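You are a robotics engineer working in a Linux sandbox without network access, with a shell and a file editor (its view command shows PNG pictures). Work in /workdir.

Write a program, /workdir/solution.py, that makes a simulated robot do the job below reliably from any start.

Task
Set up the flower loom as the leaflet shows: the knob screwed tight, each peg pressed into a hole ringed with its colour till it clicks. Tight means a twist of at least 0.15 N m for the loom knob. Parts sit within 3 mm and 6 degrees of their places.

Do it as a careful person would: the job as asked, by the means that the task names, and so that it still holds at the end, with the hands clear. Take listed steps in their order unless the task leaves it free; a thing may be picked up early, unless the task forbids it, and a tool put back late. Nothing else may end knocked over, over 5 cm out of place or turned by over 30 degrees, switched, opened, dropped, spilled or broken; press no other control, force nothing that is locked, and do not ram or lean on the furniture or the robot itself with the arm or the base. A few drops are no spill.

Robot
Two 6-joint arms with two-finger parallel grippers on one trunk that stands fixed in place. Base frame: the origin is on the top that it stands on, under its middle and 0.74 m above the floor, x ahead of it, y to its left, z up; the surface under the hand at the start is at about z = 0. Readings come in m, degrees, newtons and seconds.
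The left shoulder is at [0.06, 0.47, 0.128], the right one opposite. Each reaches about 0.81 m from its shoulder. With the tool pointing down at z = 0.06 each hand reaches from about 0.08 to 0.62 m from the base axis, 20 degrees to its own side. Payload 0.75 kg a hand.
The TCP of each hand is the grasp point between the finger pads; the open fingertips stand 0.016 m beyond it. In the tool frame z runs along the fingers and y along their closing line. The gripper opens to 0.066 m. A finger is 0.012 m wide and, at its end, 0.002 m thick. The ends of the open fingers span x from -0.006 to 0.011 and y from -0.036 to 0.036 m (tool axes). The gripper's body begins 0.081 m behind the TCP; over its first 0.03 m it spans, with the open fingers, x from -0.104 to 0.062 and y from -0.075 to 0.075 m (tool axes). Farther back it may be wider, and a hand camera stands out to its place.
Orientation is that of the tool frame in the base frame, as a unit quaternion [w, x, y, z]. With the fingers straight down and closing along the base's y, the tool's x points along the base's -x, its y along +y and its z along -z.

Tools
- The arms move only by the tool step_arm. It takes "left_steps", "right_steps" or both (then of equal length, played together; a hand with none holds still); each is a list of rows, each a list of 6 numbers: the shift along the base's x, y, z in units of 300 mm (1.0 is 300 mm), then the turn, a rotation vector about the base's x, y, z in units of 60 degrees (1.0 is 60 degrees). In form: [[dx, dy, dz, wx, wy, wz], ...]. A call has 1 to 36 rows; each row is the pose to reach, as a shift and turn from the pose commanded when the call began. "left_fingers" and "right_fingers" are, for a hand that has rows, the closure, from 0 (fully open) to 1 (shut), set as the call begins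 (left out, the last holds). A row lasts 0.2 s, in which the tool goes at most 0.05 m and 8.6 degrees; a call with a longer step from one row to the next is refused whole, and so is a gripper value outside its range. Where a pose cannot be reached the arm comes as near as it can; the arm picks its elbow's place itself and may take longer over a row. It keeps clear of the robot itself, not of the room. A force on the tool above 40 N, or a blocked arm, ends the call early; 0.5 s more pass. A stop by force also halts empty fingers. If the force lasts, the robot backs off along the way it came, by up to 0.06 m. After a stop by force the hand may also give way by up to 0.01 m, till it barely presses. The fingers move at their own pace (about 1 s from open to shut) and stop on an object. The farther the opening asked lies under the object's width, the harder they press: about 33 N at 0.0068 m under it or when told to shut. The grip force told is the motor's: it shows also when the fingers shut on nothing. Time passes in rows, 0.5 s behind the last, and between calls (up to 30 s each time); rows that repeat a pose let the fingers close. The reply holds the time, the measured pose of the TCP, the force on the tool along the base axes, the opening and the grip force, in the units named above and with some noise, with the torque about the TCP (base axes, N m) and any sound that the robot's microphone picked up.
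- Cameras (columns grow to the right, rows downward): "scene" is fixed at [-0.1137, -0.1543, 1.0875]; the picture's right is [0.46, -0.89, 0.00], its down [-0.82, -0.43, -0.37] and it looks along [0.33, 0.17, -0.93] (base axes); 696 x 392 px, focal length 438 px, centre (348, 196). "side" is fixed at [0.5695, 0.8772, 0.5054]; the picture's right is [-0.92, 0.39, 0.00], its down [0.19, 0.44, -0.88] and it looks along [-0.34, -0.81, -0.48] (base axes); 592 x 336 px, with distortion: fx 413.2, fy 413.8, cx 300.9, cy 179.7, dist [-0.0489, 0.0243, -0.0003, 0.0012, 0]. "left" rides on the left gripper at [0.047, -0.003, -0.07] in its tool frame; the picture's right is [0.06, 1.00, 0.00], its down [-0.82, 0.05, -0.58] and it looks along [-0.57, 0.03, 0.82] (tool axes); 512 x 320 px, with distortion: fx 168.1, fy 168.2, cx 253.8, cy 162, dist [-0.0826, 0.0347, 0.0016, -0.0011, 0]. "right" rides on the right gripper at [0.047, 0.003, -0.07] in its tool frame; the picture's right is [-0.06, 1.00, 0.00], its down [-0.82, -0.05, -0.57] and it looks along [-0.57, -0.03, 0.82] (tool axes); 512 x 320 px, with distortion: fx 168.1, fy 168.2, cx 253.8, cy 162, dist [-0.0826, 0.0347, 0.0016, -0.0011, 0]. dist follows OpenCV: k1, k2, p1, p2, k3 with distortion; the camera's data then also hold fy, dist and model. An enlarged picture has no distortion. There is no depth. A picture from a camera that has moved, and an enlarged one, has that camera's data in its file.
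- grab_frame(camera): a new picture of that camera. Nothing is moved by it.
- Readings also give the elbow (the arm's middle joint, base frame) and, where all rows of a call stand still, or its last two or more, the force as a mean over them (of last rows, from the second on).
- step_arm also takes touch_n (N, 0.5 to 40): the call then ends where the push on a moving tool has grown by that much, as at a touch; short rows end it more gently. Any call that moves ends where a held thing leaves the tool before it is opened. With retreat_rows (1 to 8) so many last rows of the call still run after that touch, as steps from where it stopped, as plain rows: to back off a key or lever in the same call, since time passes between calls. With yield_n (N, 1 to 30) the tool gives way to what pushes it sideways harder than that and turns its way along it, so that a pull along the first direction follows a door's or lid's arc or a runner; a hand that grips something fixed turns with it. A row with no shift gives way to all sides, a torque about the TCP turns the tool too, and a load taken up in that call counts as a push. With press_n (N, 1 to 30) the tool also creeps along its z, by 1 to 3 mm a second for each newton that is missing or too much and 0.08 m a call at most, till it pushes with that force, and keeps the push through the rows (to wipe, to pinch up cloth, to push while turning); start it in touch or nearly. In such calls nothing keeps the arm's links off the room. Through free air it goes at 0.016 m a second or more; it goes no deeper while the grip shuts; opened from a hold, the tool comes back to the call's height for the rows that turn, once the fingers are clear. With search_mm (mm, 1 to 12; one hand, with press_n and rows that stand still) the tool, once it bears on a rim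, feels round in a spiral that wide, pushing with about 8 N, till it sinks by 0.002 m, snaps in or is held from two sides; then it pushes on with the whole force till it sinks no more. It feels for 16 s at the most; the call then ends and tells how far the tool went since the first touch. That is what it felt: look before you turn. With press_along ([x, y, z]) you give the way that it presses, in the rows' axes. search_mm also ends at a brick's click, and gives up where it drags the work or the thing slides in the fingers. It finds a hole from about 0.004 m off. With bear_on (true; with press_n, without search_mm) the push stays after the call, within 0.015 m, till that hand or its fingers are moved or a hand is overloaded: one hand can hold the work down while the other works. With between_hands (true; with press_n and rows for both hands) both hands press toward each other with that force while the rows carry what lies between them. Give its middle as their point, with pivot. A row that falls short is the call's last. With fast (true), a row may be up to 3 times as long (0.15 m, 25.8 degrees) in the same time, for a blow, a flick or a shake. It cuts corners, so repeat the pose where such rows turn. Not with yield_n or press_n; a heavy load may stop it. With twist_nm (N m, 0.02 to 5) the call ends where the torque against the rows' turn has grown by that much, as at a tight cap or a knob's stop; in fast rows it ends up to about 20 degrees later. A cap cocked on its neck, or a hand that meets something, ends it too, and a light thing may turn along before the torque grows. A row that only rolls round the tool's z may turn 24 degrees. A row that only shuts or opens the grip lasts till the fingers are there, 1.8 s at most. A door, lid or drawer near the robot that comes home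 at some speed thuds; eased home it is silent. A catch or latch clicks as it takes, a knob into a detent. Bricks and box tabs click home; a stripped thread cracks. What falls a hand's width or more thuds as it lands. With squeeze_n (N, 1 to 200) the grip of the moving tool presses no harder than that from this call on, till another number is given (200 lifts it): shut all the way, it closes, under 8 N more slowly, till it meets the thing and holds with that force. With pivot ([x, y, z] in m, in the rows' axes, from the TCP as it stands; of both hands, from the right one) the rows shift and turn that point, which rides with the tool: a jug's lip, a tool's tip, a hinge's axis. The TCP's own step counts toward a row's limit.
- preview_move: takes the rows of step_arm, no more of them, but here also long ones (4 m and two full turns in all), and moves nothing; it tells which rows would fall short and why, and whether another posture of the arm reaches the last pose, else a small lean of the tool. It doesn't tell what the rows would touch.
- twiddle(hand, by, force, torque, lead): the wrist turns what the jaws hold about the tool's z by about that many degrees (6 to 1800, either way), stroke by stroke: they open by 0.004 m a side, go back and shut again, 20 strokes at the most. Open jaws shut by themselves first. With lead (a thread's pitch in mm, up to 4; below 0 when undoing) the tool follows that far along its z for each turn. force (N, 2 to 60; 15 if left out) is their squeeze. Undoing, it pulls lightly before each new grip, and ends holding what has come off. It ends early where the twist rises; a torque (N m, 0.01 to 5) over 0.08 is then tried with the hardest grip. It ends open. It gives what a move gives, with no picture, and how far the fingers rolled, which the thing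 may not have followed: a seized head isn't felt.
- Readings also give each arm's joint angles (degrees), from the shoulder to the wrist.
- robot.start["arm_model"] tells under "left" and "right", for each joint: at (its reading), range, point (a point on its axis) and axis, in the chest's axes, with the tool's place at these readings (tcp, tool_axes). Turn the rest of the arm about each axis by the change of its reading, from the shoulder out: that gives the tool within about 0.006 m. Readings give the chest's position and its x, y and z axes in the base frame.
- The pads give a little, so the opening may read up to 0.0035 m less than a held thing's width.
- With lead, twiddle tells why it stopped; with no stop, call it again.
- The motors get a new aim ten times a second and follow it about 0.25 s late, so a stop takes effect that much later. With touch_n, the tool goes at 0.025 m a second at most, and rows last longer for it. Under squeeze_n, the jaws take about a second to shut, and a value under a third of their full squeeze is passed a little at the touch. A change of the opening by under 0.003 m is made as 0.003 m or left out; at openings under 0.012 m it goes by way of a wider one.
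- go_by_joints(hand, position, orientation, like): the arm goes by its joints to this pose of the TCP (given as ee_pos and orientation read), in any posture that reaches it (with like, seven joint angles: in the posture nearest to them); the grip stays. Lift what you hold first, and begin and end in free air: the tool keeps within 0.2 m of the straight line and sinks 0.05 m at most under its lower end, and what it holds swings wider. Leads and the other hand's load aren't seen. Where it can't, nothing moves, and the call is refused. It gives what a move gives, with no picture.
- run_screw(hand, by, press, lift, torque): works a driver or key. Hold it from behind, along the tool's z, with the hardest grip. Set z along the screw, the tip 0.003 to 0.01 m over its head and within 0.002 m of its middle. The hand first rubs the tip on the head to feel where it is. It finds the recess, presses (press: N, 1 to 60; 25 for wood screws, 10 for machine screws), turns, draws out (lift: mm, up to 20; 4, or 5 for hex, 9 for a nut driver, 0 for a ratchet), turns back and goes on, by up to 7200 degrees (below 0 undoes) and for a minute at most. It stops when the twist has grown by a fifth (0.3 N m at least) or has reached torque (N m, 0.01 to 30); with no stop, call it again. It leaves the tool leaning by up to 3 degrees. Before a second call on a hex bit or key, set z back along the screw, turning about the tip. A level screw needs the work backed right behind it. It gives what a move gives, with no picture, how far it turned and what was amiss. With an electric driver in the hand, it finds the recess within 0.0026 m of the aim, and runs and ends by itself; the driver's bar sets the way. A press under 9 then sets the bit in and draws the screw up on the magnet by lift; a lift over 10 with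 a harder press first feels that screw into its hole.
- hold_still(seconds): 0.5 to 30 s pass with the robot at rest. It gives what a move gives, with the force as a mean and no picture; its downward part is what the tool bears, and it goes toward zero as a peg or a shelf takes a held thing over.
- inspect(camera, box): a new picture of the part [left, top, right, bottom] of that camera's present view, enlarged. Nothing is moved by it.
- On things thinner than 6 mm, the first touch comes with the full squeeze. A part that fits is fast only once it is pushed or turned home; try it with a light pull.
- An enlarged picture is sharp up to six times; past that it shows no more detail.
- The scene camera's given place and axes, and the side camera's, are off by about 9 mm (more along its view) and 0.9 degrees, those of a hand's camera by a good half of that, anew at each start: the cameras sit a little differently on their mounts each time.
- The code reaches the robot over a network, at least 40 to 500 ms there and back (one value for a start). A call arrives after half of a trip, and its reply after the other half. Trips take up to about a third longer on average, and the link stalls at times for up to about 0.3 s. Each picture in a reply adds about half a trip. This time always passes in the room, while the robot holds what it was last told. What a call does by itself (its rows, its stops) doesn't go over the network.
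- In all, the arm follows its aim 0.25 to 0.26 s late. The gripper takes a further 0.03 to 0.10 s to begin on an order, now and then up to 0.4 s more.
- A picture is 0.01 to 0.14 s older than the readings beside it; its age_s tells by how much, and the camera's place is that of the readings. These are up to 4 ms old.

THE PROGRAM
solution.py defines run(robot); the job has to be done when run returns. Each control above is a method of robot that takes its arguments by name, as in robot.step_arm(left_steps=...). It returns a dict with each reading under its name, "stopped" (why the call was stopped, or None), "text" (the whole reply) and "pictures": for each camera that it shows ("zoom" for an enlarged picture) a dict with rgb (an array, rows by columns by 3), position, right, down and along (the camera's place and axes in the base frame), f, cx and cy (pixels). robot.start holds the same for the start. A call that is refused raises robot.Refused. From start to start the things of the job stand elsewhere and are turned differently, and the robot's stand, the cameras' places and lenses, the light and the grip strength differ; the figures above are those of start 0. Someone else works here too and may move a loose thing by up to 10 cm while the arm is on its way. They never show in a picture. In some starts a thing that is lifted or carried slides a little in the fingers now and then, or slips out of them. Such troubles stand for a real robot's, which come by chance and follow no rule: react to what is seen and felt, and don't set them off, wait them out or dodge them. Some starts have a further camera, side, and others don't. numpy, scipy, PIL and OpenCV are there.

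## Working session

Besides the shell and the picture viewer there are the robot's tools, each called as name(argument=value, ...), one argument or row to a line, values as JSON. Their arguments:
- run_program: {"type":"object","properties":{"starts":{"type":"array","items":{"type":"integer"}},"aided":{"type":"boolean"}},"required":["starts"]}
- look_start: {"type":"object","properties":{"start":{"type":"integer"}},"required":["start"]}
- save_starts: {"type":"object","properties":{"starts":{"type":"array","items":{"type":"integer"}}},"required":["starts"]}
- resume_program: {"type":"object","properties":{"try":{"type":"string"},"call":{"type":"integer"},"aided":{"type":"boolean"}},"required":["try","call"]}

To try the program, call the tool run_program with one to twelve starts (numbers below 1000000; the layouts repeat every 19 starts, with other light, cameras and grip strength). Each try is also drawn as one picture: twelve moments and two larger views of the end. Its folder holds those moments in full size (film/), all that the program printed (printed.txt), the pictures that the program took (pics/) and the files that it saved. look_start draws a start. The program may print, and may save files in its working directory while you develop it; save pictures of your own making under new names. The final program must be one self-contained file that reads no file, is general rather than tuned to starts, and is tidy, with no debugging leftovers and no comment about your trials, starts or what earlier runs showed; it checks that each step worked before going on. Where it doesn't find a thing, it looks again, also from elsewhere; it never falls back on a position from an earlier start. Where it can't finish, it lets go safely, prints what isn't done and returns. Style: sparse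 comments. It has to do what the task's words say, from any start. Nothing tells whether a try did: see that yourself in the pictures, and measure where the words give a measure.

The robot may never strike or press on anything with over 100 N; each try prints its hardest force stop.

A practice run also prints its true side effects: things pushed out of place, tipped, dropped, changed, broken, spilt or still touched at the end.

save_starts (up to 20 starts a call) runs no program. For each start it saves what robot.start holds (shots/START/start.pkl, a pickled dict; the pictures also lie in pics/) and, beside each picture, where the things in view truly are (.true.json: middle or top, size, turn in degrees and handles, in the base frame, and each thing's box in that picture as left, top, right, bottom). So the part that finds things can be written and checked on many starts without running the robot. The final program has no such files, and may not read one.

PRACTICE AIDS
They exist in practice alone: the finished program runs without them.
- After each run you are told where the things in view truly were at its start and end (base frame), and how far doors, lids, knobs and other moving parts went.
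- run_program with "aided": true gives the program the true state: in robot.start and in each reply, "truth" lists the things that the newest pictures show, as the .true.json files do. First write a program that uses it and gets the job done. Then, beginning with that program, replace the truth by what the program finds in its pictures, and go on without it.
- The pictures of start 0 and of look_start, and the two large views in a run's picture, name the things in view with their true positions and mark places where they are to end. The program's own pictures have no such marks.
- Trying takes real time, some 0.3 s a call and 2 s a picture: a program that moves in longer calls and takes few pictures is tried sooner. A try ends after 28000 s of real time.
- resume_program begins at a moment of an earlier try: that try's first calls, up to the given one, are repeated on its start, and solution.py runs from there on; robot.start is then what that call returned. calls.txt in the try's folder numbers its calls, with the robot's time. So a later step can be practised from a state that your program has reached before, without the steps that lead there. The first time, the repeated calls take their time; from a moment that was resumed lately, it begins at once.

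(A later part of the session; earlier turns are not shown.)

```bash
cd /workdir; sed -n 480,1010p solution.py
```

```text
    def trace(self, T, shots, give, reaches=(7 * MM, 2.5 * MM)):
        """Fits the part to the edges of the masks near it; returns its pose and overlap."""
        count = 40 + 120 // max(1, len(shots))
        for reach in reaches:
            outlines = [view.outline(mask, grown(self.cover(view, T), reach * view.scale(self.middle(T))), count)
                        for view, mask in shots]
            outlines = [(eye, rays) for eye, rays in outlines if len(rays) > 8]
            if not outlines:
                return T, 0.
            T = self.fit(T, outlines, np.array(give), reach > 3 * MM)
        return T, self.overlap(T, shots)


PEG = Solid('peg',
            [(0, 3.9), (2.6, 5.9), (6.5, 5.9), (8.7, 4.4), (32.7, 4.4), (35.2, 6), (36.9, 6), (37, 2.9), (47, 2.9), (48, 1.8)],
            [(6, 0, 8, 0), (4.4, 0, 48, 0), (6, 34, 37, 0)])
KNOB = Solid('knob', [(0, 12.5), (4, 13.7), (16, 13.7), (20, 12.5)], [(14, 0, 20, 0)])
COLOURS = ('purple', 'red', 'teal', 'yellow')


class Thing:
    """A part on the table, on the loom or in a hand."""

    def __init__(self, part, T, colour=None):
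        self.part, self.T, self.colour = part, T, colour
        self.visits, self.tried, self.presses, self.clicked = 0, [], 0, False

    def inherit(self, things):
        """Takes over the attempts made at a thing that was seen in the same place before."""
        for other in things:
            if other.colour == self.colour and dist(other.middle, self.middle) < .015:
                self.visits, self.tried, self.presses, self.clicked = other.visits, other.tried, other.presses, other.clicked

    @property
    def middle(self):
        return self.part.middle(self.T)

    def balls(self, T=None):
        return np.c_[apply(self.T if T is None else T, self.part.balls[:, :3]), self.part.balls[:, 3]]

    def blocks(self):
        return [tube(self.T, *size) for size in self.part.tubes]


# ---------------------------------------------------------------- arms

JOINTS = [0, 1, 3, 4, 5, 6]
OPEN = 66 * MM
TIP = np.array([3, 0, 15]) * MM
PADS = TIP - UP * 7.5 * MM
AHEAD = 10 * DEG


def hand_balls():
    """The shut hand as balls in the tool frame: place, radius and the side of the finger that each rides on."""
    balls = []
    for side, z in itertools.product((1, -1), np.r_[15:-9:-2, -13:-62:-7]):
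        r = 0 if z > -10 else 5
        low, high = (np.interp(-z, [-15, 0, 20, 60], edge) for edge in ([-2.5, -7.5, -15, -28], [8.5, 11.5, 16.5, 28]))
        inner, outer = .14 * (15 - z), 1.7 + .47 * (15 - z)
        for x in np.linspace(low + r, high - r, int((high - low) / (3 + r)) + 1):
            balls += [(x, side * y, z, r, side) for y in (inner + r, outer - r)]
    balls += [(x, y, -88, 20, 0) for x in (-12, 12) for y in range(-60, 61, 20)]
    balls += [(x, 0, z, 20, 0) for x in (28, 44) for z in (-88, -100)]
    balls += [(x, y, z, 20, 0) for x in (-40, -60, -80, -100) for y in (-6, 6) for z in (-106, -128)]
    balls += [(0, 0, z, 35, 0) for z in range(-125, -230, -25)]
    return np.array(balls) * [MM, MM, MM, MM, 1]


HAND = hand_balls()
HAND_BODY = np.r_[np.flatnonzero(HAND[:, 2] < -20 * MM), len(HAND) + np.arange(11)]


def hand_at(T, opening):
    places = HAND[:, :3] + np.outer(HAND[:, 4], [0, opening / 2, 0])
    return np.c_[apply(T, places), HAND[:, 3]]


class Arm:
    """Poses and `q` are calibrated ones; `aim` is the command, in the motors' own angles."""

    STIFFNESS = np.array([43, 265, 227, 10.4, 37, 10.4])

    def __init__(self, robot, name):
        self.robot, self.name = robot, name
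        start, model = robot.start, robot.start['arm_model'][name]
        chest = np.array(start['chest position'])
        self.zero = np.radians(model['at'])[JOINTS]
        self.limits = np.radians(model['range'])[JOINTS]
        self.points = np.array(model['point'])[JOINTS] + chest
        self.axes = np.array([unit(model['axis'][j]) for j in JOINTS])
        x, _, z = model['tool_axes']
        self.home = pose(axes(x, z), model['tcp'] + chest)
        self.shoulder = self.points[1]
        self.side = np.sign(self.shoulder[1])
        self.lens = start['pictures'][name]
        self.given_mount = inv(self.home) @ camera_pose(self.lens)
        self.mount = self.given_mount.copy()
        self.offset = np.zeros(6)
        self.aim = self.zero.copy()
        self.slack = np.zeros(6)
        self.bias = np.zeros(6)
        self.held, self.grip = None, np.eye(4)
        self.tint = (0, 0)
        self.heard, self.gripping = '', False
        self.adrift, self.parked = True, False
        self.read(start)

    def chain(self, q):
        T, points, spin = np.eye(4), [], []
        for p, a, angle in zip(self.points, self.axes, q - self.zero):
            points.append(T[:3, :3] @ p + T[:3, 3])
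            spin.append(T[:3, :3] @ a)
            R = rot(a * angle)
            T = T @ pose(R, p - R @ p)
        return T @ self.home, np.array(points), np.array(spin)

    def fk(self, q):
        return self.chain(q)[0]

    def jacobian(self, q):
        T, points, spin = self.chain(q)
        return T, np.vstack([np.cross(spin, T[:3, 3] - points).T, spin.T])

    def ik(self, T, margin=6 * DEG):
        """The posture with the elbow up and the wrist bent down, or None."""
        upper, fore = self.points[2] - self.shoulder, self.points[4] - self.points[2]
        a, b = dist(upper, 0), dist(fore, 0)
        wrist = T[:3, 3] - dist(self.home[:3, 3], self.points[4]) * T[:3, 2] - self.shoulder
        span = dist(wrist, 0)
        if not .1 < span < (a + b) * (1 - margin / 15):
            return None
        rise = np.arcsin(wrist[2] / span)
        high = rise + np.arccos((a * a + span * span - b * b) / (2 * a * span))
        low = rise - np.arccos((b * b + span * span - a * a) / (2 * b * span))
        bearing = np.arctan2(wrist[1], wrist[0])
        lift = np.arctan2(upper[2], upper[:2] @ unit(fore[:2])) - high
        forearm = rot(UP * bearing) @ rot([0, -low, 0])
        z, x = T[:3, 2] @ forearm, T[:3, 0] @ forearm
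        roll, bend = np.arctan2(-z[1], -z[2]), np.arccos(np.clip(z[0], -1, 1))
        x = x @ rot([-roll, 0, 0]) @ rot([0, bend, 0])
        q = np.array([bearing * self.axes[0, 2], self.zero[1] + lift, self.zero[2] + np.arcsin(fore[2] / b) - low - lift,
                      roll * self.axes[3] @ -unit(fore), bend, np.arctan2(x[1], -x[2]) * self.axes[5] @ self.home[:3, 2]])
        inside = (q > self.limits[:, 0] + margin) & (q < self.limits[:, 1] - margin)
        return q if inside.all() and bend > 3 * margin and abs(roll) < 130 * DEG else None

    def polished(self, q, T):
        F, J = self.jacobian(q)
        return q + np.linalg.solve(J, difference(T, F))

    def balls(self, q, opening=None):
        T, joints, _ = self.chain(q)
        links = np.vstack([np.linspace(joints[1], joints[2], 7), np.linspace(joints[2], joints[4], 7)])[3:]
        load = self.held.balls(T @ self.grip) if self.held else np.zeros((0, 4))
        radii = np.where(dist(links, joints[2]) < .02, 55, 35) * MM
        return np.vstack([hand_at(T, self.width if opening is None else opening), np.c_[links, radii], load])

    def refined(self, q, T):
        """Joint readings sharpened by a pose reading."""
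        F, J = self.jacobian(q)
        weight = 1 / np.r_[[.12 * MM] * 3, [.06 * DEG] * 3]
        A = np.vstack([J * weight[:, None], np.eye(6) / (.06 * DEG)])
        return q + np.linalg.lstsq(A, np.r_[difference(T, F) * weight, np.zeros(6)], rcond=None)[0]

    def read(self, reply):
        get = lambda key: reply[f'{self.name}_{key}']
        T = pose(quaternion_matrix(get('orientation')), get('ee_pos'))
        self.motors = self.refined(np.radians(get('joint angles'))[JOINTS], T)
        self.width, self.force = get('gripper_width'), np.array(get('ft_force'))
        self.twist = -T[:3, 2] @ get('ft_torque')
        self.reply = self.listen(reply)

    def listen(self, reply):
        self.heard += ' '.join(line for line in reply.get('text', '').splitlines() if line.startswith('heard'))
        return reply

    @property
    def clicked(self):
        return self.heard.rfind('snap') > self.heard.rfind('pop')

    @property
    def q(self):
        return self.motors + self.offset

    @property
    def T(self):
        return self.fk(self.q)

    def stretch(self, q):
        return dist(self.chain(q)[1][4, :2], self.shoulder[:2])

    def sag(self, q):
        """Where the joints rest, beside their command, but for friction."""
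        return np.array([0, 2.2 * self.stretch(q), .5, 0, 0, 0]) * DEG + self.bias

    def friction(self, q):
        return np.array([.11, .25 + self.stretch(q), .35, .15, .15, .15]) * DEG

    @property
    def goal(self):
        """The posture in which the present command should leave a free arm."""
        return self.aim + self.sag(self.aim) - self.slack + self.offset

    def anchor(self):
        """Rows are relative to the last command; this makes that command a known one."""
        self.bias = np.zeros(6)
        self.aim = self.motors - self.sag(self.motors)
        T = self.fk(self.aim)
        self.read(self.robot.go_by_joints(hand=self.name, position=T[:3, 3].tolist(), orientation=quaternion(T).tolist()))
        self.slack = np.clip(self.aim + self.sag(self.aim) - self.motors, -self.friction(self.aim), self.friction(self.aim))
        self.adrift = False

    def lose_track(self):
        """After a stop the command is the pose at which the arm was then."""
        self.bias, self.slack, self.adrift = np.zeros(6), np.zeros(6), True
        self.aim = self.motors - self.sag(self.motors) * (.5 if self.reply['stopped'] else 1)

    def play(self, aims, opening=None, **options):
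        if opening is not None:
            options[f'{self.name}_fingers'], self.gripping = float(np.clip(1 - opening / OPEN, 0, 1)), opening == 0
        for k in range(0, len(aims), 36):
            part, before = aims[k:k + 36], self.fk(self.aim)
            rows = [(difference(self.fk(q), before) / np.repeat([.3, 60 * DEG], 3)).tolist() for q in part]
            self.read(self.robot.step_arm(**{f'{self.name}_steps': rows}, **options))
            if self.reply['stopped'] or 'out of reach' in self.reply['text']:
                self.lose_track()
                raise Stopped(f'the {self.name} arm was stopped: {self.reply["stopped"] or "out of reach"}')
            band = self.friction(part[-1])
            for aim in part:
                self.aim, self.slack = aim, np.clip(self.slack + aim - self.aim, -band, band)
        return self.reply

    def follow(self, postures, speed=.2, rest=2, **options):
        """Runs through postures with a soft start and end, leading each joint by its friction."""
        path = np.array([self.goal, *postures])
        fine = np.concatenate([np.linspace(a, b, 6, endpoint=False) for a, b in zip(path, path[1:])] + [path[-1:]])
        poses = [self.fk(q) for q in fine]
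        steps = np.array([difference(b, a) for a, b in zip(poses, poses[1:])])
        turn_rate = min(34, 10 + 150 * speed) * DEG
        seconds = np.maximum(dist(steps[:, :3], 0) / min(speed, .17), dist(steps[:, 3:], 0) / turn_rate)
        clock = np.r_[0, np.cumsum(np.maximum(seconds, np.abs(np.diff(fine, axis=0)).max(1) / (50 * DEG)) + 1e-9)]
        n = int(np.ceil(clock[-1] / .2))
        pace = np.ones(1) if n < 2 else np.r_[.5, np.ones(n - 1), .5]
        ticks = np.r_[0, np.cumsum(pace)] / pace.sum() * clock[-1]
        marks = np.array([np.interp(ticks, clock, column) for column in fine.T]).T - self.offset
        aims, slack = [self.aim], self.slack
        for before, q in zip(marks, marks[1:]):
            band = self.friction(q)
            slack = np.clip(slack + (q - before) * band / (.12 * DEG), -band, band)
            aim = q - self.sag(q) + slack
            step = difference(self.fk(aim), self.fk(aims[-1]))
            aims += [(aims[-1] + aim) / 2] * int(dist(step[:3], 0) > .047 or dist(step[3:], 0) > 8 * DEG) + [aim]
        return self.play(aims[1:] + aims[-1:] * rest, **options)

    def straight(self, T, q=None):
        start = self.fk(self.goal if q is None else q)
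        d = difference(T, start)
        n = int(max(dist(d[:3], 0) / .012, dist(d[3:], 0) / (8 * DEG))) + 1
        poses = [nudged(start, d * k / n) for k in range(1, n + 1)]
        postures = [self.ik(P, margin=DEG) for P in poses]
        if any(q is None for q in postures):
            return None
        return [self.polished(q, P) for q, P in zip(postures, poses)]

    def line(self, T, speed=.1, **options):
        postures = self.straight(T)
        if postures is None:
            raise Failed(f'the {self.name} hand cannot reach {np.round(T[:3, 3], 3)}')
        return self.follow(postures, speed, **options)

    def stiffness(self):
        """Along the tool's z, in N/m."""
        T, J = self.jacobian(self.q)
        return T[:3, 2] @ np.linalg.solve(J[:3] / self.STIFFNESS @ J[:3].T, T[:3, 2])

    def creep(self, T):
        """A line along the tool's z that may meet something: the stiffer the arm is here, the slower."""
        with suppress(Stopped):
            self.line(T, np.clip(50 / self.stiffness(), .005, .025), touch_n=22)

    def miss(self, T, point=TIP):
        return apply(inv(T) @ self.T, point) - point

    def glide(self, T, speed=.04, **options):
        """A slow line through free air; what the joints fall short by is made up for in the next moves."""
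        self.line(T, speed, **options)
        self.bias = self.bias + .6 * (self.q - self.goal)

    def line_up(self, T, way, across, point=TIP):
        """Comes along `way` to T, and comes again while a point of the tool ends out of line."""
        for attempt in range(4):
            if attempt:
                self.line(shifted(T, -way * 10 * MM), .06, rest=1)
            self.glide(T)
            if dist(np.cross(apply(self.T, point) - apply(T, point), way), 0) < across * (1 + attempt / 5):
                return

    def lean(self, q, force, rest=2, rocking=0.):
        """Commands the posture q with so much more as makes the soft joints push with that force."""
        F, J = self.jacobian(q)
        q = q + J.T @ np.r_[force, np.cross(F[:3, :3] @ TIP, force)] / self.STIFFNESS
        sways = [q + np.eye(6)[4] * rocking * way for way in (1, -1) if rocking]
        return self.follow(sways + [q], .015 if rocking else .03, rest)

    def press(self, T, force):
        """Pushes down to T, rocking a little so that nothing jams; True if something clicked."""
        with suppress(Stopped):
            self.lean(self.polished(self.ik(T, DEG), T), -force * UP, 3, .7 * DEG)
        return self.clicked

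    def relax(self, q, force):
        """Commands q with a slight push down instead of the lead on friction, towards which the joints would creep."""
        self.play([q - self.offset - self.sag(q) - self.jacobian(q)[1][2] * force / self.STIFFNESS] * 2)

    def roll(self, angle, step=8 * DEG, rest=2):
        """Turns the tool by its last joint, while the softest joints keep the middle of the pads in place."""
        n, turn = int(abs(angle) / step) + 1, np.eye(6)[5] * angle * np.sign(self.axes[5] @ self.home[:3, 2])
        T, J = self.jacobian(self.aim)
        give = (J[:3] / self.STIFFNESS).T
        aims = [self.aim + turn * k / n for k in [*range(1, n + 1)] + [n] * rest]
        self.play([q + give @ np.linalg.solve(J[:3] @ give, apply(T - self.fk(q), PADS)) for q in aims])

    def fingers(self, opening, **options):
        rows = 2 + int(5 * abs(opening - self.width) / OPEN)
        return self.play([self.aim] * rows, opening, **options)

    def viewpoint(self, target, R, distance):
        """The pose with orientation R from which the target shows clear of the fingers."""
        return pose(R, target - R @ (np.array([-np.sin(AHEAD), 0, np.cos(AHEAD)]) * distance + self.mount[:3, 3]))

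    def look(self, point=None, radius=None, box=None):
        """An enlarged picture of a ball of that radius, of a box, or the whole view."""
        size = np.array(self.lens['rgb'].shape[1::-1], float)
        middle, half = size / 2, size / 2
        if point is not None:
            c = apply(inv(self.T @ self.mount), point)
            depth = max(c[2], .02)
            n = c[:2] / depth
            k1, k2 = self.lens.get('dist', [0, 0])[:2]
            middle = n * (1 + k1 * (n @ n) + k2 * (n @ n) ** 2) * self.lens['f'] + [self.lens['cx'], self.lens['cy']]
            half = size / size[1] * np.clip(radius / depth * self.lens['f'] * (1 + n @ n / 2), size[1] / 12, size[1] / 2)
            middle = np.clip(middle, half, size - half)
        box = np.r_[middle - half, middle + half] if box is None else np.tile(size, 2) * box
        picture = self.listen(self.robot.inspect(camera=self.name, box=np.round(box).astype(int).tolist()))['pictures']['zoom']
        self.motors = self.refined(self.motors, camera_pose(picture) @ inv(self.given_mount))
        view = View(picture, self.T @ self.mount, self, self.motors.copy())
        view.balance(self.tint)
        fingers = hand_at(self.T, self.width)[:, :3]
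        for side in (1, -1):
            view.hidden |= view.hull(fingers[(HAND[:, 4] == side) & (HAND[:, 2] > -45 * MM)])
        grow = int(1.6 * MM * view.scale(self.T[:3, 3])) | 1
        view.hidden = cv2.dilate(view.hidden, np.ones((grow, grow)))
        return view

    def placed(self, view):
        view.T = self.fk(view.q + self.offset) @ self.mount
        return view


# ---------------------------------------------------------------- obstacles and paths

class Block:
    """A box, or with `bore` a tube along z, given by its middle and half sizes."""

    def __init__(self, T, half, bore=None):
        self.back, self.half, self.bore = inv(T), np.array(half), bore
        self.middle, self.size = T[:3, 3], dist(half, 0)

    def gaps(self, points):
        d = np.abs(apply(self.back, points))
        if self.bore is None:
            d -= self.half
        else:
            out = np.hypot(d[:, 0], d[:, 1])
            d = np.c_[np.maximum(out - self.half[0], self.bore - out if self.bore else -1), d[:, 2] - self.half[1]]
        return dist(np.maximum(d, 0), 0) + np.minimum(d.max(1), 0)


def tube(T, radius, low, high, bore=0.):
    return Block(T @ flat(0, 0, (low + high) / 2, 0), (radius, (high - low) / 2), bore)


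def box(T, low, high):
    return Block(T @ pose(p=np.add(low, high) / 2), np.subtract(high, low) / 2)


def base_blocks(T):
    dowels = [tube(T @ pose(p=p), 3 * MM, 0, 38 * MM) for p in polar(75 * MM, np.radians([22.5, 112.5, 202.5, 292.5]))]
    stud = [tube(T, 11 * MM, 0, 40 * MM), tube(T, 4 * MM, 0, STUD_TOP)]
    return [box(T, (-PLATE, -PLATE, 0), (PLATE, PLATE, PLATE_TOP))] + stud + dowels


def tray_blocks(T):
    bars = [box(T, np.array([x - 11, -83, 0]) * MM, np.array([x + 11, 83, 18]) * MM) for x in (-22, 22)]
    return [box(T, np.array([-41, -105, -10]) * MM, np.array([249, 105, 6]) * MM)] + bars


def clearances(balls, blocks):
    middle = balls[:, :3].mean(0)
    reach = (dist(balls[:, :3], middle) + balls[:, 3]).max() + .04
    return np.array([(b.gaps(balls[:, :3]) - balls[:, 3]).min() if dist(b.middle, middle) < reach + b.size else .04
                     for b in blocks])


def clearance(balls, blocks):
    return clearances(balls, blocks).min(initial=.04)


def thinned(balls):
    return balls[(balls[:, 3] > 5 * MM) | (np.arange(len(balls)) % 7 == 0)]


def between(a, b):
    return (cdist(a[:, :3], b[:, :3]) - a[:, 3:] - b[:, 3]).min()


def route(arm, q, blocks, other):
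    """Postures that lead clear of everything from where the arm is to q, or None."""
    start, other = arm.goal, thinned(other.balls(other.q))

    def room(postures):
        balls = np.vstack([thinned(arm.balls(p)) for p in postures])
        return np.r_[clearances(balls, blocks), between(balls, other) - 5 * MM]

    ends = room([start, q])
    margins = np.minimum(.02, np.minimum(.8 * ends, ends) - MM)

    def free(a, b):
        n = int(np.abs(b - a)[:5].sum() / (3 * DEG) + abs(b - a)[5] / (8 * DEG)) + 2
        return all((room(part) >= margins).all() for part in np.array_split(np.linspace(a, b, n + 1)[1:], max(1, n // 6)))

    def raised(p, height):
        T = arm.fk(p)
        out = T[:3, 3] - arm.shoulder
        inward = -unit(out * [1, 1, 0]) * np.clip(dist(out[:2], 0) - .42, 0, .1) * height / .1
        return arm.ik(shifted(T, UP * height + inward), margin=2 * DEG)

    def detours():
        for a, b in ((0, 0), (.05, 0), (0, .05), (.05, .05), (.11, .11)):
            yield [raised(start, a)] * (a > 0) + [raised(q, b)] * (b > 0)
        rng = np.random.default_rng(0)
        for k in range(250):
            middle = start + (q - start) * rng.uniform(.2, .8)
            middle += rng.normal(size=6) * [12, 12, 12, 10, 10, 25] * DEG * (1 + k / 100)
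            middle = arm.ik(shifted(arm.fk(middle), UP * .05))
            yield [raised(start, .04)] * (k % 2) + [middle] + [raised(q, .04)] * (k // 2 % 2)

    for vias in detours():
        path = [start, *vias, q]
        if all(p is not None for p in vias) and all(map(free, path, path[1:])):
            return path[1:]
    return None


# ---------------------------------------------------------------- calibration

CORNER = np.array([8.5, 0, 15.5]) * MM


def fingertips(views):
    """The pixels of the two open fingers' inner tip corners, from pictures of one box with changing background."""
    lightest = np.max([v.score('light') / np.percentile(v.score('light'), 75) for v in views], 0)
    mask = cv2.morphologyEx((lightest < .56).astype(np.uint8), cv2.MORPH_OPEN, np.ones((3, 3)))
    count, labels, stats, middles = cv2.connectedComponentsWithStats(mask)
    if count < 3:
        return None
    corners = []
    for side, label in zip((-1, 1), sorted(1 + np.argsort(stats[1:, 4])[-2:], key=lambda k: middles[k, 0])):
        rows, columns = np.nonzero(labels == label)
        k = (rows + side * columns * .8).argmin()
        corners.append((columns[k], rows[k]))
    return np.array(corners, float)


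def calibrate(arms, wheels, sightings, tips):
    """Fits joint offsets, camera mounts and the wheels' poses to the rims and fingertips seen; returns the misses."""
    start = dict(wheels)
    give = np.r_[np.tile([.05] * 6 + [5 * MM] * 3 + [.008] * 3, len(arms)), np.tile([.03, .03, .03, .03, .1], len(wheels))]

    def misses(x):
        parts = iter(np.split(x, np.cumsum([6, 6] * len(arms) + [5] * len(wheels))))
        for arm in arms:
            arm.offset, mount = next(parts), next(parts)
            arm.mount = nudged(arm.given_mount, mount)
        for wheel in wheels:
            wheels[wheel] = nudged(start[wheel], np.insert(next(parts), 2, 0))
        out = [wheel.misses(wheels[wheel], view.arm.placed(view), index, px) for wheel, view, index, px in sightings]
        for view, width, px in tips:
            view.T = view.arm.mount
            out.append(((view.project(CORNER + np.outer([-.5, .5], [0, width, 0])) - px) / view.scale(CORNER) / MM).ravel())
        return out

    x = np.zeros(len(give))
    for loss, scale in (('soft_l1', 1), ('cauchy', .5)):
        x = least_squares(lambda x: np.r_[np.concatenate(misses(x)), .2 * x / give], x, x_scale=give, loss=loss,
                          f_scale=scale, max_nfev=40).x
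    return np.array([np.median(np.abs(m)) for m in misses(x)[:len(sightings)]])


# ---------------------------------------------------------------- finding things

CELL = 2 * MM
CHART = np.stack(np.meshgrid(np.arange(-.1, .7, CELL), np.arange(-.62, .62, CELL), [0.], indexing='ij'), -1)[:, :, 0]
RACK = np.array([(x, y, 18) for x in (-22, 22) for y in (-72, -24, 24, 72)]) * MM


def table_tint(views):
    """How the table's colour in these pictures differs from a grey green."""
    u, v = (np.concatenate([view.score(k)[view.hidden == 0][::17] for view in views]) for k in 'uv')
    table = u < np.percentile(u, 60)
    return np.median(u[table]) + .06, np.median(v[table]) + .19


def charted(views, images, z):
    """The images laid on the level z (one, or one for each cell), a layer for each; masked where unseen."""
    layers = []
    for view, image in zip(views, images):
        px = view.project(CHART + np.multiply.outer(z, UP)).astype(np.float32)
        shown = np.where(view.hidden, np.nan, image).astype(np.float32)
        layers.append(cv2.remap(shown, px, None, cv2.INTER_LINEAR, borderValue=np.nan))
    return np.ma.masked_invalid(layers)


def rack_spots(view):
    """Pixels of the dark holes in wood."""
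    light, size = view.score('light'), view.scale(view.on_plane(view.size / 2, 0)) * MM
    around = cv2.morphologyEx(light, cv2.MORPH_CLOSE, np.ones((int(11 * size) | 1,) * 2))
    spots = []
    for px in blobs((light < .6 * around) & (view.hidden == 0), 6):
        middle = px.mean(0)
```

```bash
cd /workdir; sed -n 1010,1500p solution.py
```

```text
        middle = px.mean(0)
        place = view.on_plane(middle, RACK[0, 2])
        spread = np.sqrt(np.linalg.eigvalsh(np.cov(view.on_plane(px, RACK[0, 2])[:, :2].T)).clip(0)) * 2 / MM
        rim = view.project(place + polar(6.5 * MM, np.arange(8) * np.pi / 4))
        if 1.6 < spread[0] and spread[1] < min(4.8, 1.6 * spread[0]) and np.median(view.sample(view.score('wood'), rim)) > 1:
            spots.append(middle)
    return np.array(spots).reshape(-1, 2)


def find_tray(views, side):
    """A tray's pose by the holes of its rack; the origin lies under their middle."""
    spots = np.vstack([view.on_plane(rack_spots(view), RACK[0, 2]) for view in views]) @ [1, 1j, 0]
    spots, model = spots[spots.imag * side > .05], RACK @ [1, 1j, 0]
    best = (4.2, None)
    for spot, hole, yaw in itertools.product(spots, model, np.arange(-30, 31, 2) * DEG):
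        gaps = np.abs(spots[:, None] - spot - (model - hole) * np.exp(1j * yaw))
        quality = np.clip(1 - (gaps.min(0) / (7 * MM)) ** 2, 0, 1).sum()
        if quality > best[0]:
            best = (quality, gaps)
    if best[1] is None:
        return None
    keep = best[1].min(1) < 5 * MM
    spots, model = spots[keep], model[best[1].argmin(1)[keep]]
    yaw = np.angle(np.vdot(model - model.mean(), spots - spots.mean()))
    middle = spots.mean() - np.exp(1j * yaw) * model.mean()
    return flat(middle.real, middle.imag, 0, yaw)


def fit_tray(T, views):
    """Corrects a tray's pose by those of its rack's holes that show."""
    sightings = []
    for view in views:
        for px in rack_spots(view):
            away = dist(view.project(apply(T, RACK)), px) / view.scale(T[:3, 3])
            sightings += [(view, RACK[away.argmin()], px)] * int(away.min() < 7 * MM)
    posed = lambda x: nudged(T, np.r_[x[:3], 0, 0, x[3]])
    misses = lambda x: np.concatenate([(view.project(apply(posed(x), hole)) - px) / view.scale(T[:3, 3]) / (.4 * MM)
                                       for view, hole, px in sightings] + [x / [3 * MM, 3 * MM, 2 * MM, .02]])
    return posed(least_squares(misses, np.zeros(4), x_scale=[MM, MM, MM, .01], loss='soft_l1').x)


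def find_leaflet(views):
    """The foot of the leaflet, as its x and its least and greatest y."""
    white = [(view.score('v') > -.16) & (np.abs(view.score('u') - .05) < .12)
             & (view.score('pale') > 1.25 * np.percentile(view.score('pale'), 35)) for view in views]
    chart = (charted(views, white, 0).mean(0).filled(0) > .6) & (CHART[..., 0] > .38) & (np.abs(CHART[..., 1]) < .45)
    chart = cv2.morphologyEx(chart.astype(np.uint8), cv2.MORPH_CLOSE, np.ones((5, 5)))
    chart = cv2.morphologyEx(chart, cv2.MORPH_OPEN, np.ones((3, 25)))
    rows = np.nonzero(chart.sum(1) * CELL > .12)[0]
    if not len(rows):
        return None
    ys = CHART[0, chart[rows[0]:rows[0] + 8].any(0), 1]
    return CHART[rows[0], 0, 0], ys.min(), ys.max()


def plate_gaps(T, eye, rays):
    eye, rays, corner = apply(inv(T), eye), rays @ T[:3, :3], 6 * MM
    levels = np.linspace(2 * MM, PLATE_TOP, 6)[:, None, None]
    d = np.abs(eye[:2] + rays[:, :2] * (levels - eye[2]) / rays[:, 2:]) - PLATE + corner
    return (dist(np.maximum(d, 0), 0) + np.minimum(d.max(-1), 0)).min(0) - corner


def fit_base(T, views, rise=.1 * MM):
    """Fits the base's plate to the edges of the wood near it; returns its pose and the share of edge points that agree."""
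    corners = np.array(list(itertools.product((-PLATE, PLATE), (-PLATE, PLATE), (0, PLATE_TOP))))
    give = np.array([.03, .03, rise, .3])
    for reach, scale in ((12 * MM, 2 * MM), (4 * MM, .6 * MM)):
        outlines = []
        for view in views:
            hull, band = view.hull(apply(T, corners)), reach * view.scale(T[:3, 3])
            outlines.append(view.outline(view.mask('wood'), grown(hull, band) & grown(1 - hull, band), 200))
        posed = lambda x: nudged(T, np.r_[x[:3], 0, 0, x[3]])
        gaps = lambda x: np.concatenate([plate_gaps(posed(x), *outline) for outline in outlines]) / scale
        x, _ = solve(lambda x: np.r_[gaps(x) / np.hypot(1, gaps(x)), x / give], np.zeros(4), np.array([MM, MM, MM, .01]))
        agree, T = (np.abs(gaps(x)) < 2.5).sum() / (len(gaps(x)) + 20), posed(x)
    return T, agree


def find_base(views, trays):
    wood = charted(views, [view.mask('wood') for view in views], PLATE_TOP).mean(0).filled(0).astype(np.float32)
    for T in trays:
        wood[tray_blocks(T)[0].gaps(CHART.reshape(-1, 3)).reshape(wood.shape) < 10 * MM] = 0
    cells = np.moveaxis(np.indices((151, 151)), 0, -1) * CELL - .15
    best = (-np.inf, None)
    for yaw in np.arange(-45, 45, 3) * DEG:
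        d = np.abs(cells @ rot(UP * yaw)[:2, :2]).max(-1) - PLATE
        pattern = ((d < 0) - 1. * ((d > 0) & (d < 15 * MM))).astype(np.float32)
        fit = cv2.filter2D(wood, -1, pattern, borderType=cv2.BORDER_CONSTANT)
        if fit.max() > best[0]:
            best = (fit.max(), flat(*CHART.reshape(-1, 3)[fit.argmax()], yaw))
    T, agree = fit_base(best[1], views)
    return T if best[0] * CELL ** 2 > 2 * PLATE ** 2 and agree > .4 else None


def leaflet_cover(view, leaflet):
    x, low, high = leaflet
    return view.hull([(x + up * .7, y, up) for up in (0, .15, .3) for y in (low, high)
                      if apply(inv(view.T), (x + up * .7, y, up))[2] > 0] or [(0, 0, -1)])


def peg_guesses(view, px, z):
    """Poses, lying and standing, for a patch that may be one peg or two."""
    guesses = []
    points = view.on_plane(px, z)
    along = np.linalg.eigh(np.cov(points.T))[1][:, 2]
    parts = [points]
    if len(px) / view.scale(points.mean(0)) ** 2 > 520 * MM ** 2:
        for way in (along, np.cross(UP, along)):
            ahead = (points - points.mean(0)) @ way > 0
            parts += [points[ahead], points[~ahead]]
    for part in parts:
        along = np.linalg.eigh(np.cov(part.T))[1][:, 2]
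        guesses += [PEG.at(part.mean(0), along * way) for way in (1, -1)]
    return guesses + [PEG.at(view.on_plane(px.mean(0), z + 26 * MM) - UP * 4 * MM, -UP)]


def find_pegs(shots, give, known=(), levels=(10 * MM,), most=6):
    """The poses of the pegs on masks of one colour, given as (view, mask); known poses are tried first."""
    left, found = [(view, mask & ~view.hidden) for view, mask in shots], []

    def explain(batches, near, least):
        fits = []
        for guesses in batches:
            fits += [(PEG.overlap(T, near, 4 * MM), overlap, T) for T, overlap in (PEG.trace(T, near, give) for T in guesses)]
            likeness, overlap, T = max(fits, key=lambda fit: fit[0])
            if likeness > .8:
                break
        if overlap < .62 or likeness < least:
            return False
        found.extend([T] * all(dist(PEG.middle(T), PEG.middle(P)) > 8 * MM for P in found))
        for view, mask in left:
            mask &= ~grown(PEG.cover(view, T), (1.2 if any(view is v for v, _ in near) else 4) * MM * view.scale(PEG.middle(T)))
        return True

    doubted = [T for T in known if not explain([[T, PEG.at(PEG.middle(T), -T[:3, 2])]], left, .8)]
    for _ in range(3 * most):
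        patches = []
        for view, mask in left:
            rough = grown(view.hidden, 3)
            for px in blobs(mask, 25):
                place = view.on_plane(px.mean(0), levels[0])
                area = len(px) / (view.scale(place) * MM) ** 2
                cut = px.min() < 2 or (px > view.size - 3).any() or view.sample(rough, px).any()
                if area > (200 if cut else 90) and view.steepness(place) > .6:
                    patches.append((min(area, 900 - area) - 300 * cut + 300 * view.steepness(place), view, mask, px))
        if not patches or len(found) >= most:
            break
        _, view, mask, px = max(patches, key=lambda patch: patch[0])
        middle = view.on_plane(px.mean(0), levels[0])
        others = [shot for shot in left if shot[0].arm is view.arm and shot[0].clear(middle)
                  and shot[0].steepness(middle) > .6 and dist(shot[0].T[:3, 3], view.T[:3, 3]) > .02]
        near = [(view, mask)] + sorted(others, key=lambda shot: -shot[0].steepness(middle))[:2]
        batches = [[T for T in doubted if dist(PEG.middle(T), middle) < .03] + peg_guesses(view, px, levels[0])]
        if not explain(batches + [peg_guesses(view, px, z) for z in levels[1:]], near, .4):
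            mask[px[:, 1], px[:, 0]] = 0
    return found


def knob_mask(view, middle):
    """The pale patch near that place."""
    pale, px, size = view.score('pale'), view.project(middle), view.scale(middle)
    away = dist(np.moveaxis(np.indices(pale.shape)[::-1], 0, -1), px) / size
    top, ground = np.percentile(pale[away < 12 * MM], 80), np.percentile(pale[(away > 20 * MM) & (away < 30 * MM)], 75)
    return ((pale > ground + .3 * (top - ground)) & (view.score('v') > -.35)).astype(np.uint8)


def fit_knob(T, views, give, blurs=(MM, .35 * MM)):
    """Moves the knob till its two rims lie on the sharpest edges; returns its pose and their sharpness."""
    around, end = np.tile(polar(1, np.arange(40) * np.pi / 20), (2, 1)), np.repeat([0, 1], 40)
    points = around * (12.35 + .5 * end[:, None]) * MM + np.outer(end, UP) * KNOB.length
    middle, scales = KNOB.middle(T), np.repeat([MM, .08], [3, 2])

    def posed(x):
        R = T[:3, :3] @ rot([x[3], x[4], 0])
        return pose(R, middle + T[:3, :3] @ x[:3] - R[:, 2] * KNOB.length / 2)

    def sharpness(P):
        total = 0
        for view, (rightward, downward) in zip(views, slopes):
            eye = apply(inv(P), view.T[:3, 3])
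            visible = (around @ eye > 13 * MM) | np.where(end, eye[2] > KNOB.length, eye[2] < 0)
            weights = visible * np.where(end == (eye[2] > 0), 1, .5)
            px = view.project(apply(P, points))
            along = view.project(apply(P, points + np.cross(UP, around) * MM)) - px
            along /= dist(along, 0)[:, None] + 1e-9
            at = lambda image: cv2.remap(image, np.float32(px[None]), None, cv2.INTER_CUBIC)[0]
            across = dist(at(rightward) * along[:, 1:] - at(downward) * along[:, :1], 0)
            total += weights @ np.log1p(across / .06) / weights.sum()
        return total / len(views)

    x = np.zeros(5)
    for blur in blurs:
        slopes = [view.slopes(blur * view.scale(middle)) for view in views]
        x = minimize(lambda x: .02 * dist(x * scales / give, 0) ** 2 - sharpness(posed(x * scales)), x, method='Nelder-Mead',
                     options=dict(initial_simplex=x + np.eye(6, 5) * 1.5 * blur / MM, xatol=.05, fatol=1e-3)).x
    return posed(x * scales), sharpness(posed(x * scales))


def knob_upright(T, views):
    """The knob's pose, or that with its ends swapped, by which end shows the hole."""
    face = np.vstack([polar(r * MM, np.arange(12) * np.pi / 6) for r in (1.5, 3, 7, 9)])
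    ends, holes = [T, KNOB.at(KNOB.middle(T), -T[:3, 2])], [[], []]
    for view, (k, P) in itertools.product(views, enumerate(ends)):
        if unit(P[:3, 3] - view.T[:3, 3]) @ P[:3, 2] > .25:
            inner, outer = np.log(view.sample(view.score('light'), view.project(apply(P, face))) + 5).reshape(2, -1)
            holes[k].append(np.abs(inner - np.median(outer)).mean())
    return ends[int(max(holes[0], default=.1) > max(holes[1], default=.1))]


def find_knob(views, skip, levels, doubts):
    """The pose of the one pale, round thing; `skip` gives the pixels to leave out, `levels` and `doubts` are charts."""
    cells = dist(np.moveaxis(np.indices((31, 31)), 0, -1), 15) * CELL
    kernel = lambda mask: (mask / mask.sum()).astype(np.float32)
    pales = [np.where(mask, np.nan, np.log(view.score('pale') + 5) - 2 * np.maximum(view.score('u') - .17, 0))
             for view, mask in zip(views, skip)]
    contrasts = []
    for layer in charted(views, pales, levels + 20 * MM):
        seen = lambda mask: cv2.filter2D(1 - layer.mask.astype(np.float32), -1, kernel(mask))
        mean = lambda mask: cv2.filter2D(layer.filled(0), -1, kernel(mask)) / (seen(mask) + 1e-6)
        band = (cells > 22 * MM) & (cells < 30 * MM)
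        around = np.max([mean(np.rot90(band & (np.indices(band.shape).min(0) >= 15), k)) for k in range(4)], 0)
        contrasts.append(np.ma.masked_where(seen(cells < 9 * MM) < .99, mean(cells < 9 * MM) - around))
    contrasts = np.ma.array(contrasts)
    contrast = contrasts.sum(0).filled(0) / (contrasts.count(0) + .7) - doubts
    middle = CHART.reshape(-1, 3)[contrast.argmax()] + UP * (levels.flat[contrast.argmax()] + 15 * MM)
    near = sorted((view for view in views if view.clear(middle, 25)), key=lambda view: -view.steepness(middle))[:2]
    if contrast.max() < .2 or not near:
        return None
    return KNOB.trace(KNOB.at(middle, -UP), [(view, knob_mask(view, middle)) for view in near], (.01, .01, MM, .03, .03))[0]


# ---------------------------------------------------------------- what is where

# Places of the hand, with its turn and its lean, from which an arm sees its half of the table.
SURVEYS = [[(.06, .21, -40, 0), (.22, .3, 15, 12), (.29, .23, -10, 0), (.39, .33, 10, 0), (.5, .27, -10, 0)],
           [(.02, .19, -70, 0), (.14, .1, -50, 0), (.24, .26, 30, 15), (.33, .46, 40, 10), (.33, .2, -30, 0),
            (.45, .45, 20, 0), (.43, .12, -30, 0), (.52, .3, 0, -10)]]


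class Bench:
    """Keeps track of the things on the table, and moves the hands clear of them."""

    def __init__(self, robot):
        self.robot = robot
        self.arms = [Arm(robot, name) for name in ('left', 'right')]
        self.scene_camera = np.array(robot.start['pictures']['scene']['position'])
        self.chance = np.random.default_rng(0)
        self.base = self.leaflet = self.knob = None
        self.trays, self.wheels, self.pegs, self.decoys = [], {}, [], []
        self.mounted, self.seated, self.known_meetings = [], {}, {}
        self.strokes, self.setbacks, self.unsure = 0, 0, True
        self.calibrated = self.tight = self.checked = False

    def other(self, arm):
        return self.arms[arm is self.arms[0]]

    def by_reach(self, point):
        return sorted(self.arms, key=lambda arm: dist(point[:2], arm.shoulder[:2]))

    def things(self):
        things = [*self.wheels.values(), self.knob, *self.pegs, *self.seated.values()]
        return [thing for thing in things if thing and all(thing is not arm.held for arm in self.arms)]

    def grounds(self):
        """The table and what stands firm on it."""
        blocks = [box(np.eye(4), (-1, -1, -.1), (1, 1, 0))] + [block for T in self.trays for block in tray_blocks(T)]
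        return blocks + (base_blocks(self.base) if self.base is not None else [])

    def stands(self):
        """The robot's own fixed parts, with the berth that it gives them."""
        eye = self.scene_camera
        feet = [tube(flat(*arm.shoulder[:2], 0, 0), r, 0, top) for arm in self.arms for r, top in ((.113, .093), (.056, .157))]
        return feet + [tube(np.eye(4), .05, 0, .3), tube(pose(axes([1, 0, 0], eye)), .05, 0, dist(eye, 0))]

    def room(self):
        I = np.eye(4)
        x, low, high = self.leaflet or (.48, -.3, .3)
        blocks = [box(I, (.7, -1, 0), (1, 1, 1)), box(I, (-1, -1, 0), (1, -.63, 1)), box(I, (.5, -1, .52), (1, 1, 1)),
                  box(pose(rot([0, -55 * DEG, 0]), (x - 4 * MM, 0, 0)), (0, low - 4 * MM, -.2), (.4, high + 4 * MM, 0))]
        return blocks + [box(I, (-.2, -.6, 0), (.7, .6, .08))] * (self.base is None)

    def obstacles(self, but=None):
        parts = [block for thing in self.things() if thing is not but for block in thing.blocks()]
        return self.room() + self.stands() + self.grounds() + parts

    def fits(self, arm, T, margin, blocks):
        """The posture for a pose, if it is within reach and clear."""
        q = arm.ik(T)
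        return q if q is not None and clearance(thinned(arm.balls(q)), blocks) > margin else None

    def move(self, arm, T, alone=False, **options):
        q, other = arm.ik(T, margin=2 * DEG), self.other(arm)
        if q is None:
            raise Failed(f'the {arm.name} hand cannot reach {np.round(T[:3, 3], 3)}')
        if arm.adrift:
            arm.anchor()
        if not (alone or other.held or other.parked) and between(thinned(arm.balls(q)), thinned(other.balls(other.q))) < .08:
            self.park(other)
        path = route(arm, arm.polished(q, T), self.obstacles(), other)
        if path is None and not (alone or arm.held or arm.parked):
            self.park(arm)
            return self.move(arm, T, **options)
        if path is None:
            raise Failed(f'no way for the {arm.name} hand to {np.round(T[:3, 3], 3)}')
        arm.bias, arm.parked = arm.bias * 0, False
        arm.follow(path, **options)

    def park(self, arm):
        if not arm.parked:
            self.move(arm, pose(rot(UP * -20 * DEG * arm.side) @ DOWN, (.28, .36 * arm.side, .19)), alone=True)
            arm.parked = True

    def view_from(self, arm, point, radius, bearing, tilt, distance, yaws=(0, 45, -45, 90, -90, 135, -135)):
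        """A picture of a place, from a camera about that far towards that bearing; None if there is no room."""
        ray, blocks = -polar(np.sin(tilt), bearing, np.cos(tilt)), self.obstacles()
        facing = np.arctan2(*(point - arm.shoulder)[1::-1])
        options = []
        for yaw in yaws:
            R = axes(-polar(1, facing + yaw * DEG), ray) @ rot([0, AHEAD, 0])
            T = arm.viewpoint(point, R, distance)
            q = self.fits(arm, T, .02, blocks)
            if q is not None:
                options.append((np.abs(q - arm.q).max() + abs(yaw) / 100, T))
        if not options:
            return None
        self.move(arm, min(options, key=lambda option: option[0])[1], opening=OPEN, rest=3)
        return arm.look(point, radius)

    def views_round(self, arm, point, radius, count, tilt, distance):
        facing, views = np.arctan2(*(point - arm.shoulder)[1::-1]), []
        for k in range(count):
            for swing, slant in itertools.product((0, .5, -.5, 1, -1), (tilt, tilt * 1.5, tilt * 2.2)):
                bearing = facing + np.pi + (k - (count - 1) / 2) * 2 + swing * (1 if k else -1)
                view = self.view_from(arm, point, radius, bearing, slant, distance)
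                if view:
                    views.append(view)
                    break
        if len(views) < 2:
            raise Failed(f'the {arm.name} hand has no room to look at {np.round(point, 2)}')
        return views

    def survey(self, arm, places, tips=None, spread=0.):
        views, blocks = [], self.obstacles()
        for x, y, yaw, lean in places:
            R = rot([0, lean * DEG, 0]) @ rot(UP * yaw * DEG * arm.side) @ DOWN
            poses = (pose(R, (x, y * arm.side, .235) + self.chance.uniform(-1, 1, 3) * [1, 1, .3] * (spread + k * 3 * MM))
                     for k in range(20))
            for T in itertools.islice((T for T in poses if self.fits(arm, T, .015, blocks) is not None), 1):
                self.move(arm, T, opening=OPEN, rest=3)
                views += [arm.look(box=(left, 0, left + .45, .45)) for left in (.11, .44)]
                if tips is not None:
                    tips.append(arm.look(apply(arm.T, CORNER), 34 * MM))
        inward = rot([-25 * DEG * arm.side, 0, 0]) @ rot(UP * -80 * DEG * arm.side) @ DOWN
        self.move(arm, pose(inward, (.3, .13 * arm.side, .25)), rest=3)
        views.append(arm.look(box=(.2, 0, .8, .6)))
        self.park(arm)
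        return views

    def sight(self, arm, wheel):
        """The wheel's rims from where the hand is, as a list of none or one sighting."""
        thing = self.wheels[wheel]
        for radius in (wheel.radius + .025, wheel.radius + .11):
            view = arm.look(thing.middle, radius)
            found = wheel.match(view, thing.middle[2], yaw_of(thing.T))
            if found:
                if dist(found[0][:3, 3], thing.middle) > .04:
                    thing.T = found[0]
                return [(wheel, view, *found[1:])]
        return []

    def orbit(self, arm, wheel, count):
        """Sightings of a wheel from well spread postures."""
        sightings, blocks = [], self.obstacles()
        for k, yaw in enumerate(np.linspace(-105, 105, count) * DEG):
            middle = self.wheels[wheel].middle
            facing = np.arctan2(*(middle - arm.shoulder)[1::-1])
            for swing, distance in itertools.product(np.array([0, 1, -1, 2, -2, 3]) * .9, (.28, .24) if k % 2 else (.21, .25)):
                T = arm.viewpoint(middle, rot(polar(24 * DEG, k * 2.4 + swing)) @ rot(UP * (facing + yaw)) @ DOWN, distance)
                if self.fits(arm, T, .025, blocks) is not None:
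                    self.move(arm, T, rest=4)
                    sightings += self.sight(arm, wheel)
                    break
        self.park(arm)
        return sightings

    def find_wheels(self, views):
        for wheel in (RING, DISC):
            if self.wheels.get(wheel) not in self.mounted:
                found = [match for match in (wheel.match(view, 20 * MM) for view in views) if match]
                if not found:
                    raise Lost(f'the {wheel.name} was not found')
                self.wheels[wheel] = Thing(wheel, max(found, key=lambda match: len(match[1]))[0])

    def prepare(self):
        """Looks the table over, and learns how the arms and their cameras differ from their readings."""
        for arm in self.arms:
            self.park(arm)
        views, self.tips = [], []
        for arm in self.arms:
            close = []
            own = self.survey(arm, SURVEYS[0], close)
            arm.tint, px = table_tint(own), fingertips(close)
            for view in own:
                view.balance(arm.tint)
            views += own
            self.tips += [(close[0], arm.width, px)] * (px is not None)
        for attempt in range(3):
            try:
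                self.find_wheels(views)
                self.sightings = [s for wheel, thing in self.wheels.items()
                                  for s in self.orbit(self.by_reach(thing.middle)[0], wheel, 10)]
                self.poses = {wheel: thing.T for wheel, thing in self.wheels.items()}
                misses = calibrate(self.arms, self.poses, self.sightings, self.tips)
                self.sightings = [s for s, miss in zip(self.sightings, misses) if miss < .6]
                if all(sum(view.arm is arm for _, view, _, _ in self.sightings) >= 8 for arm in self.arms):
                    return self.join_arms(views)
            except Failed:
                pass
            views = [view for arm in self.arms for view in self.survey(arm, SURVEYS[1 - attempt % 2])]
        raise Failed('the ring and the disc were not seen well enough')

    def join_arms(self, views):
        """Sets the offsets of the two first joints so that both arms see the base in one place."""
        own = [[arm.placed(view) for view in views if view.arm is arm] for arm in self.arms]
        base = find_base(views, [T for T in map(find_tray, own, (1, -1)) if T is not None])
        if base is None:
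            raise Failed('the base was not found')
        seen = [fit_base(base, part, MM)[0] for part in own]
        swing = [np.r_[np.cross(arm.axes[0], T[:3, 3] - arm.shoulder)[:2], PLATE * arm.axes[0, 2]]
                 for arm, T in zip(self.arms, seen)]
        gap = difference(*seen)[[0, 1, 5]] * [1, 1, PLATE]
        turns = np.linalg.lstsq(np.r_[np.c_[-swing[0], swing[1]], .03 * np.eye(2)], np.r_[gap, 0, 0], rcond=None)[0]
        for arm, turn in zip(self.arms, turns):
            arm.offset[0] += turn
        return [view.arm.placed(view) for view in views]

    def shift_loom(self, change):
        self.base = change @ self.base
        for thing in self.mounted + list(self.seated.values()):
            thing.T = change @ thing.T

    def place_base(self, base):
        """Takes a new pose of the base, whose sides look alike, with all that sits on it."""
        if self.base is None:
            self.base = base
        yaw = yaw_of(self.base) + wrap(yaw_of(base) - yaw_of(self.base), np.pi / 2)
        self.shift_loom(flat(*base[:3, 3], yaw) @ inv(self.base))

    def peg_shots(self, views, colour, others=()):
        """The views and their masks of that colour, without the leaflet, the rims, the pegs in place and any others."""
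        shots = []
        for view in views:
            mask, alike = view.mask(colour), leaflet_cover(view, self.leaflet)
            for wheel, thing in self.wheels.items():
                for hole in apply(thing.T, wheel.holes[wheel.tints == colour]):
                    if view.shows(hole, -60):
                        alike |= view.hull(hole + polar(RIM + 3 * MM, np.arange(12) * np.pi / 6))
            for peg in [*self.seated.values(), *others]:
                if peg.colour == colour and view.shows(peg.middle, -100):
                    alike |= grown(PEG.cover(view, peg.T), (MM if peg in others else 4 * MM) * view.scale(peg.middle))
            shots.append((view.without(alike & grown(mask, 3)), mask & ~alike))
        return shots

    def seek_knob(self, views):
        loose = [thing for thing in self.wheels.values() if thing not in self.mounted]
        covers = lambda view: [grown(thing.part.cover(view, thing.T), 5) for thing in loose]
        skip = [np.bitwise_or.reduce([leaflet_cover(view, self.leaflet)] + covers(view)) for view in views]
        levels = (np.abs(apply(inv(self.base), CHART))[..., :2].max(-1) < PLATE) * 38 * MM
        near = lambda place, radius: dist(CHART[..., :2], place[:2]) < radius
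        doubts = sum(near(arm.shoulder, .12) for arm in self.arms) + near(np.zeros(2), .07) + (levels > 0) * (not self.mounted)
        T = find_knob(views, skip, levels, doubts + sum(.2 * near(place, .02) for place in self.decoys))
        self.knob = None if T is None else Thing(KNOB, T)

    def take_stock(self, views):
        trays = [find_tray([view for view in views if view.arm is arm], arm.side) for arm in self.arms]
        self.trays = max([T for T in trays if T is not None], self.trays, key=len)
        self.leaflet = find_leaflet(views) or (.48, -.3, .3)
        base = find_base(views, self.trays)
        if base is not None and (self.base is None or dist(base[:3, 3], self.base[:3, 3]) < .15):
            self.place_base(base)
        if self.base is None:
            raise Lost('the base was not found')
        self.find_wheels(views)
        if self.knob not in self.mounted:
            self.seek_knob(views)
        self.pegs = [Thing(PEG, T, colour) for colour in COLOURS
                     for T in find_pegs(self.peg_shots(views, colour), (.02, .02, MM, 1, .04))]


# ---------------------------------------------------------------- ring, disc and knob
```

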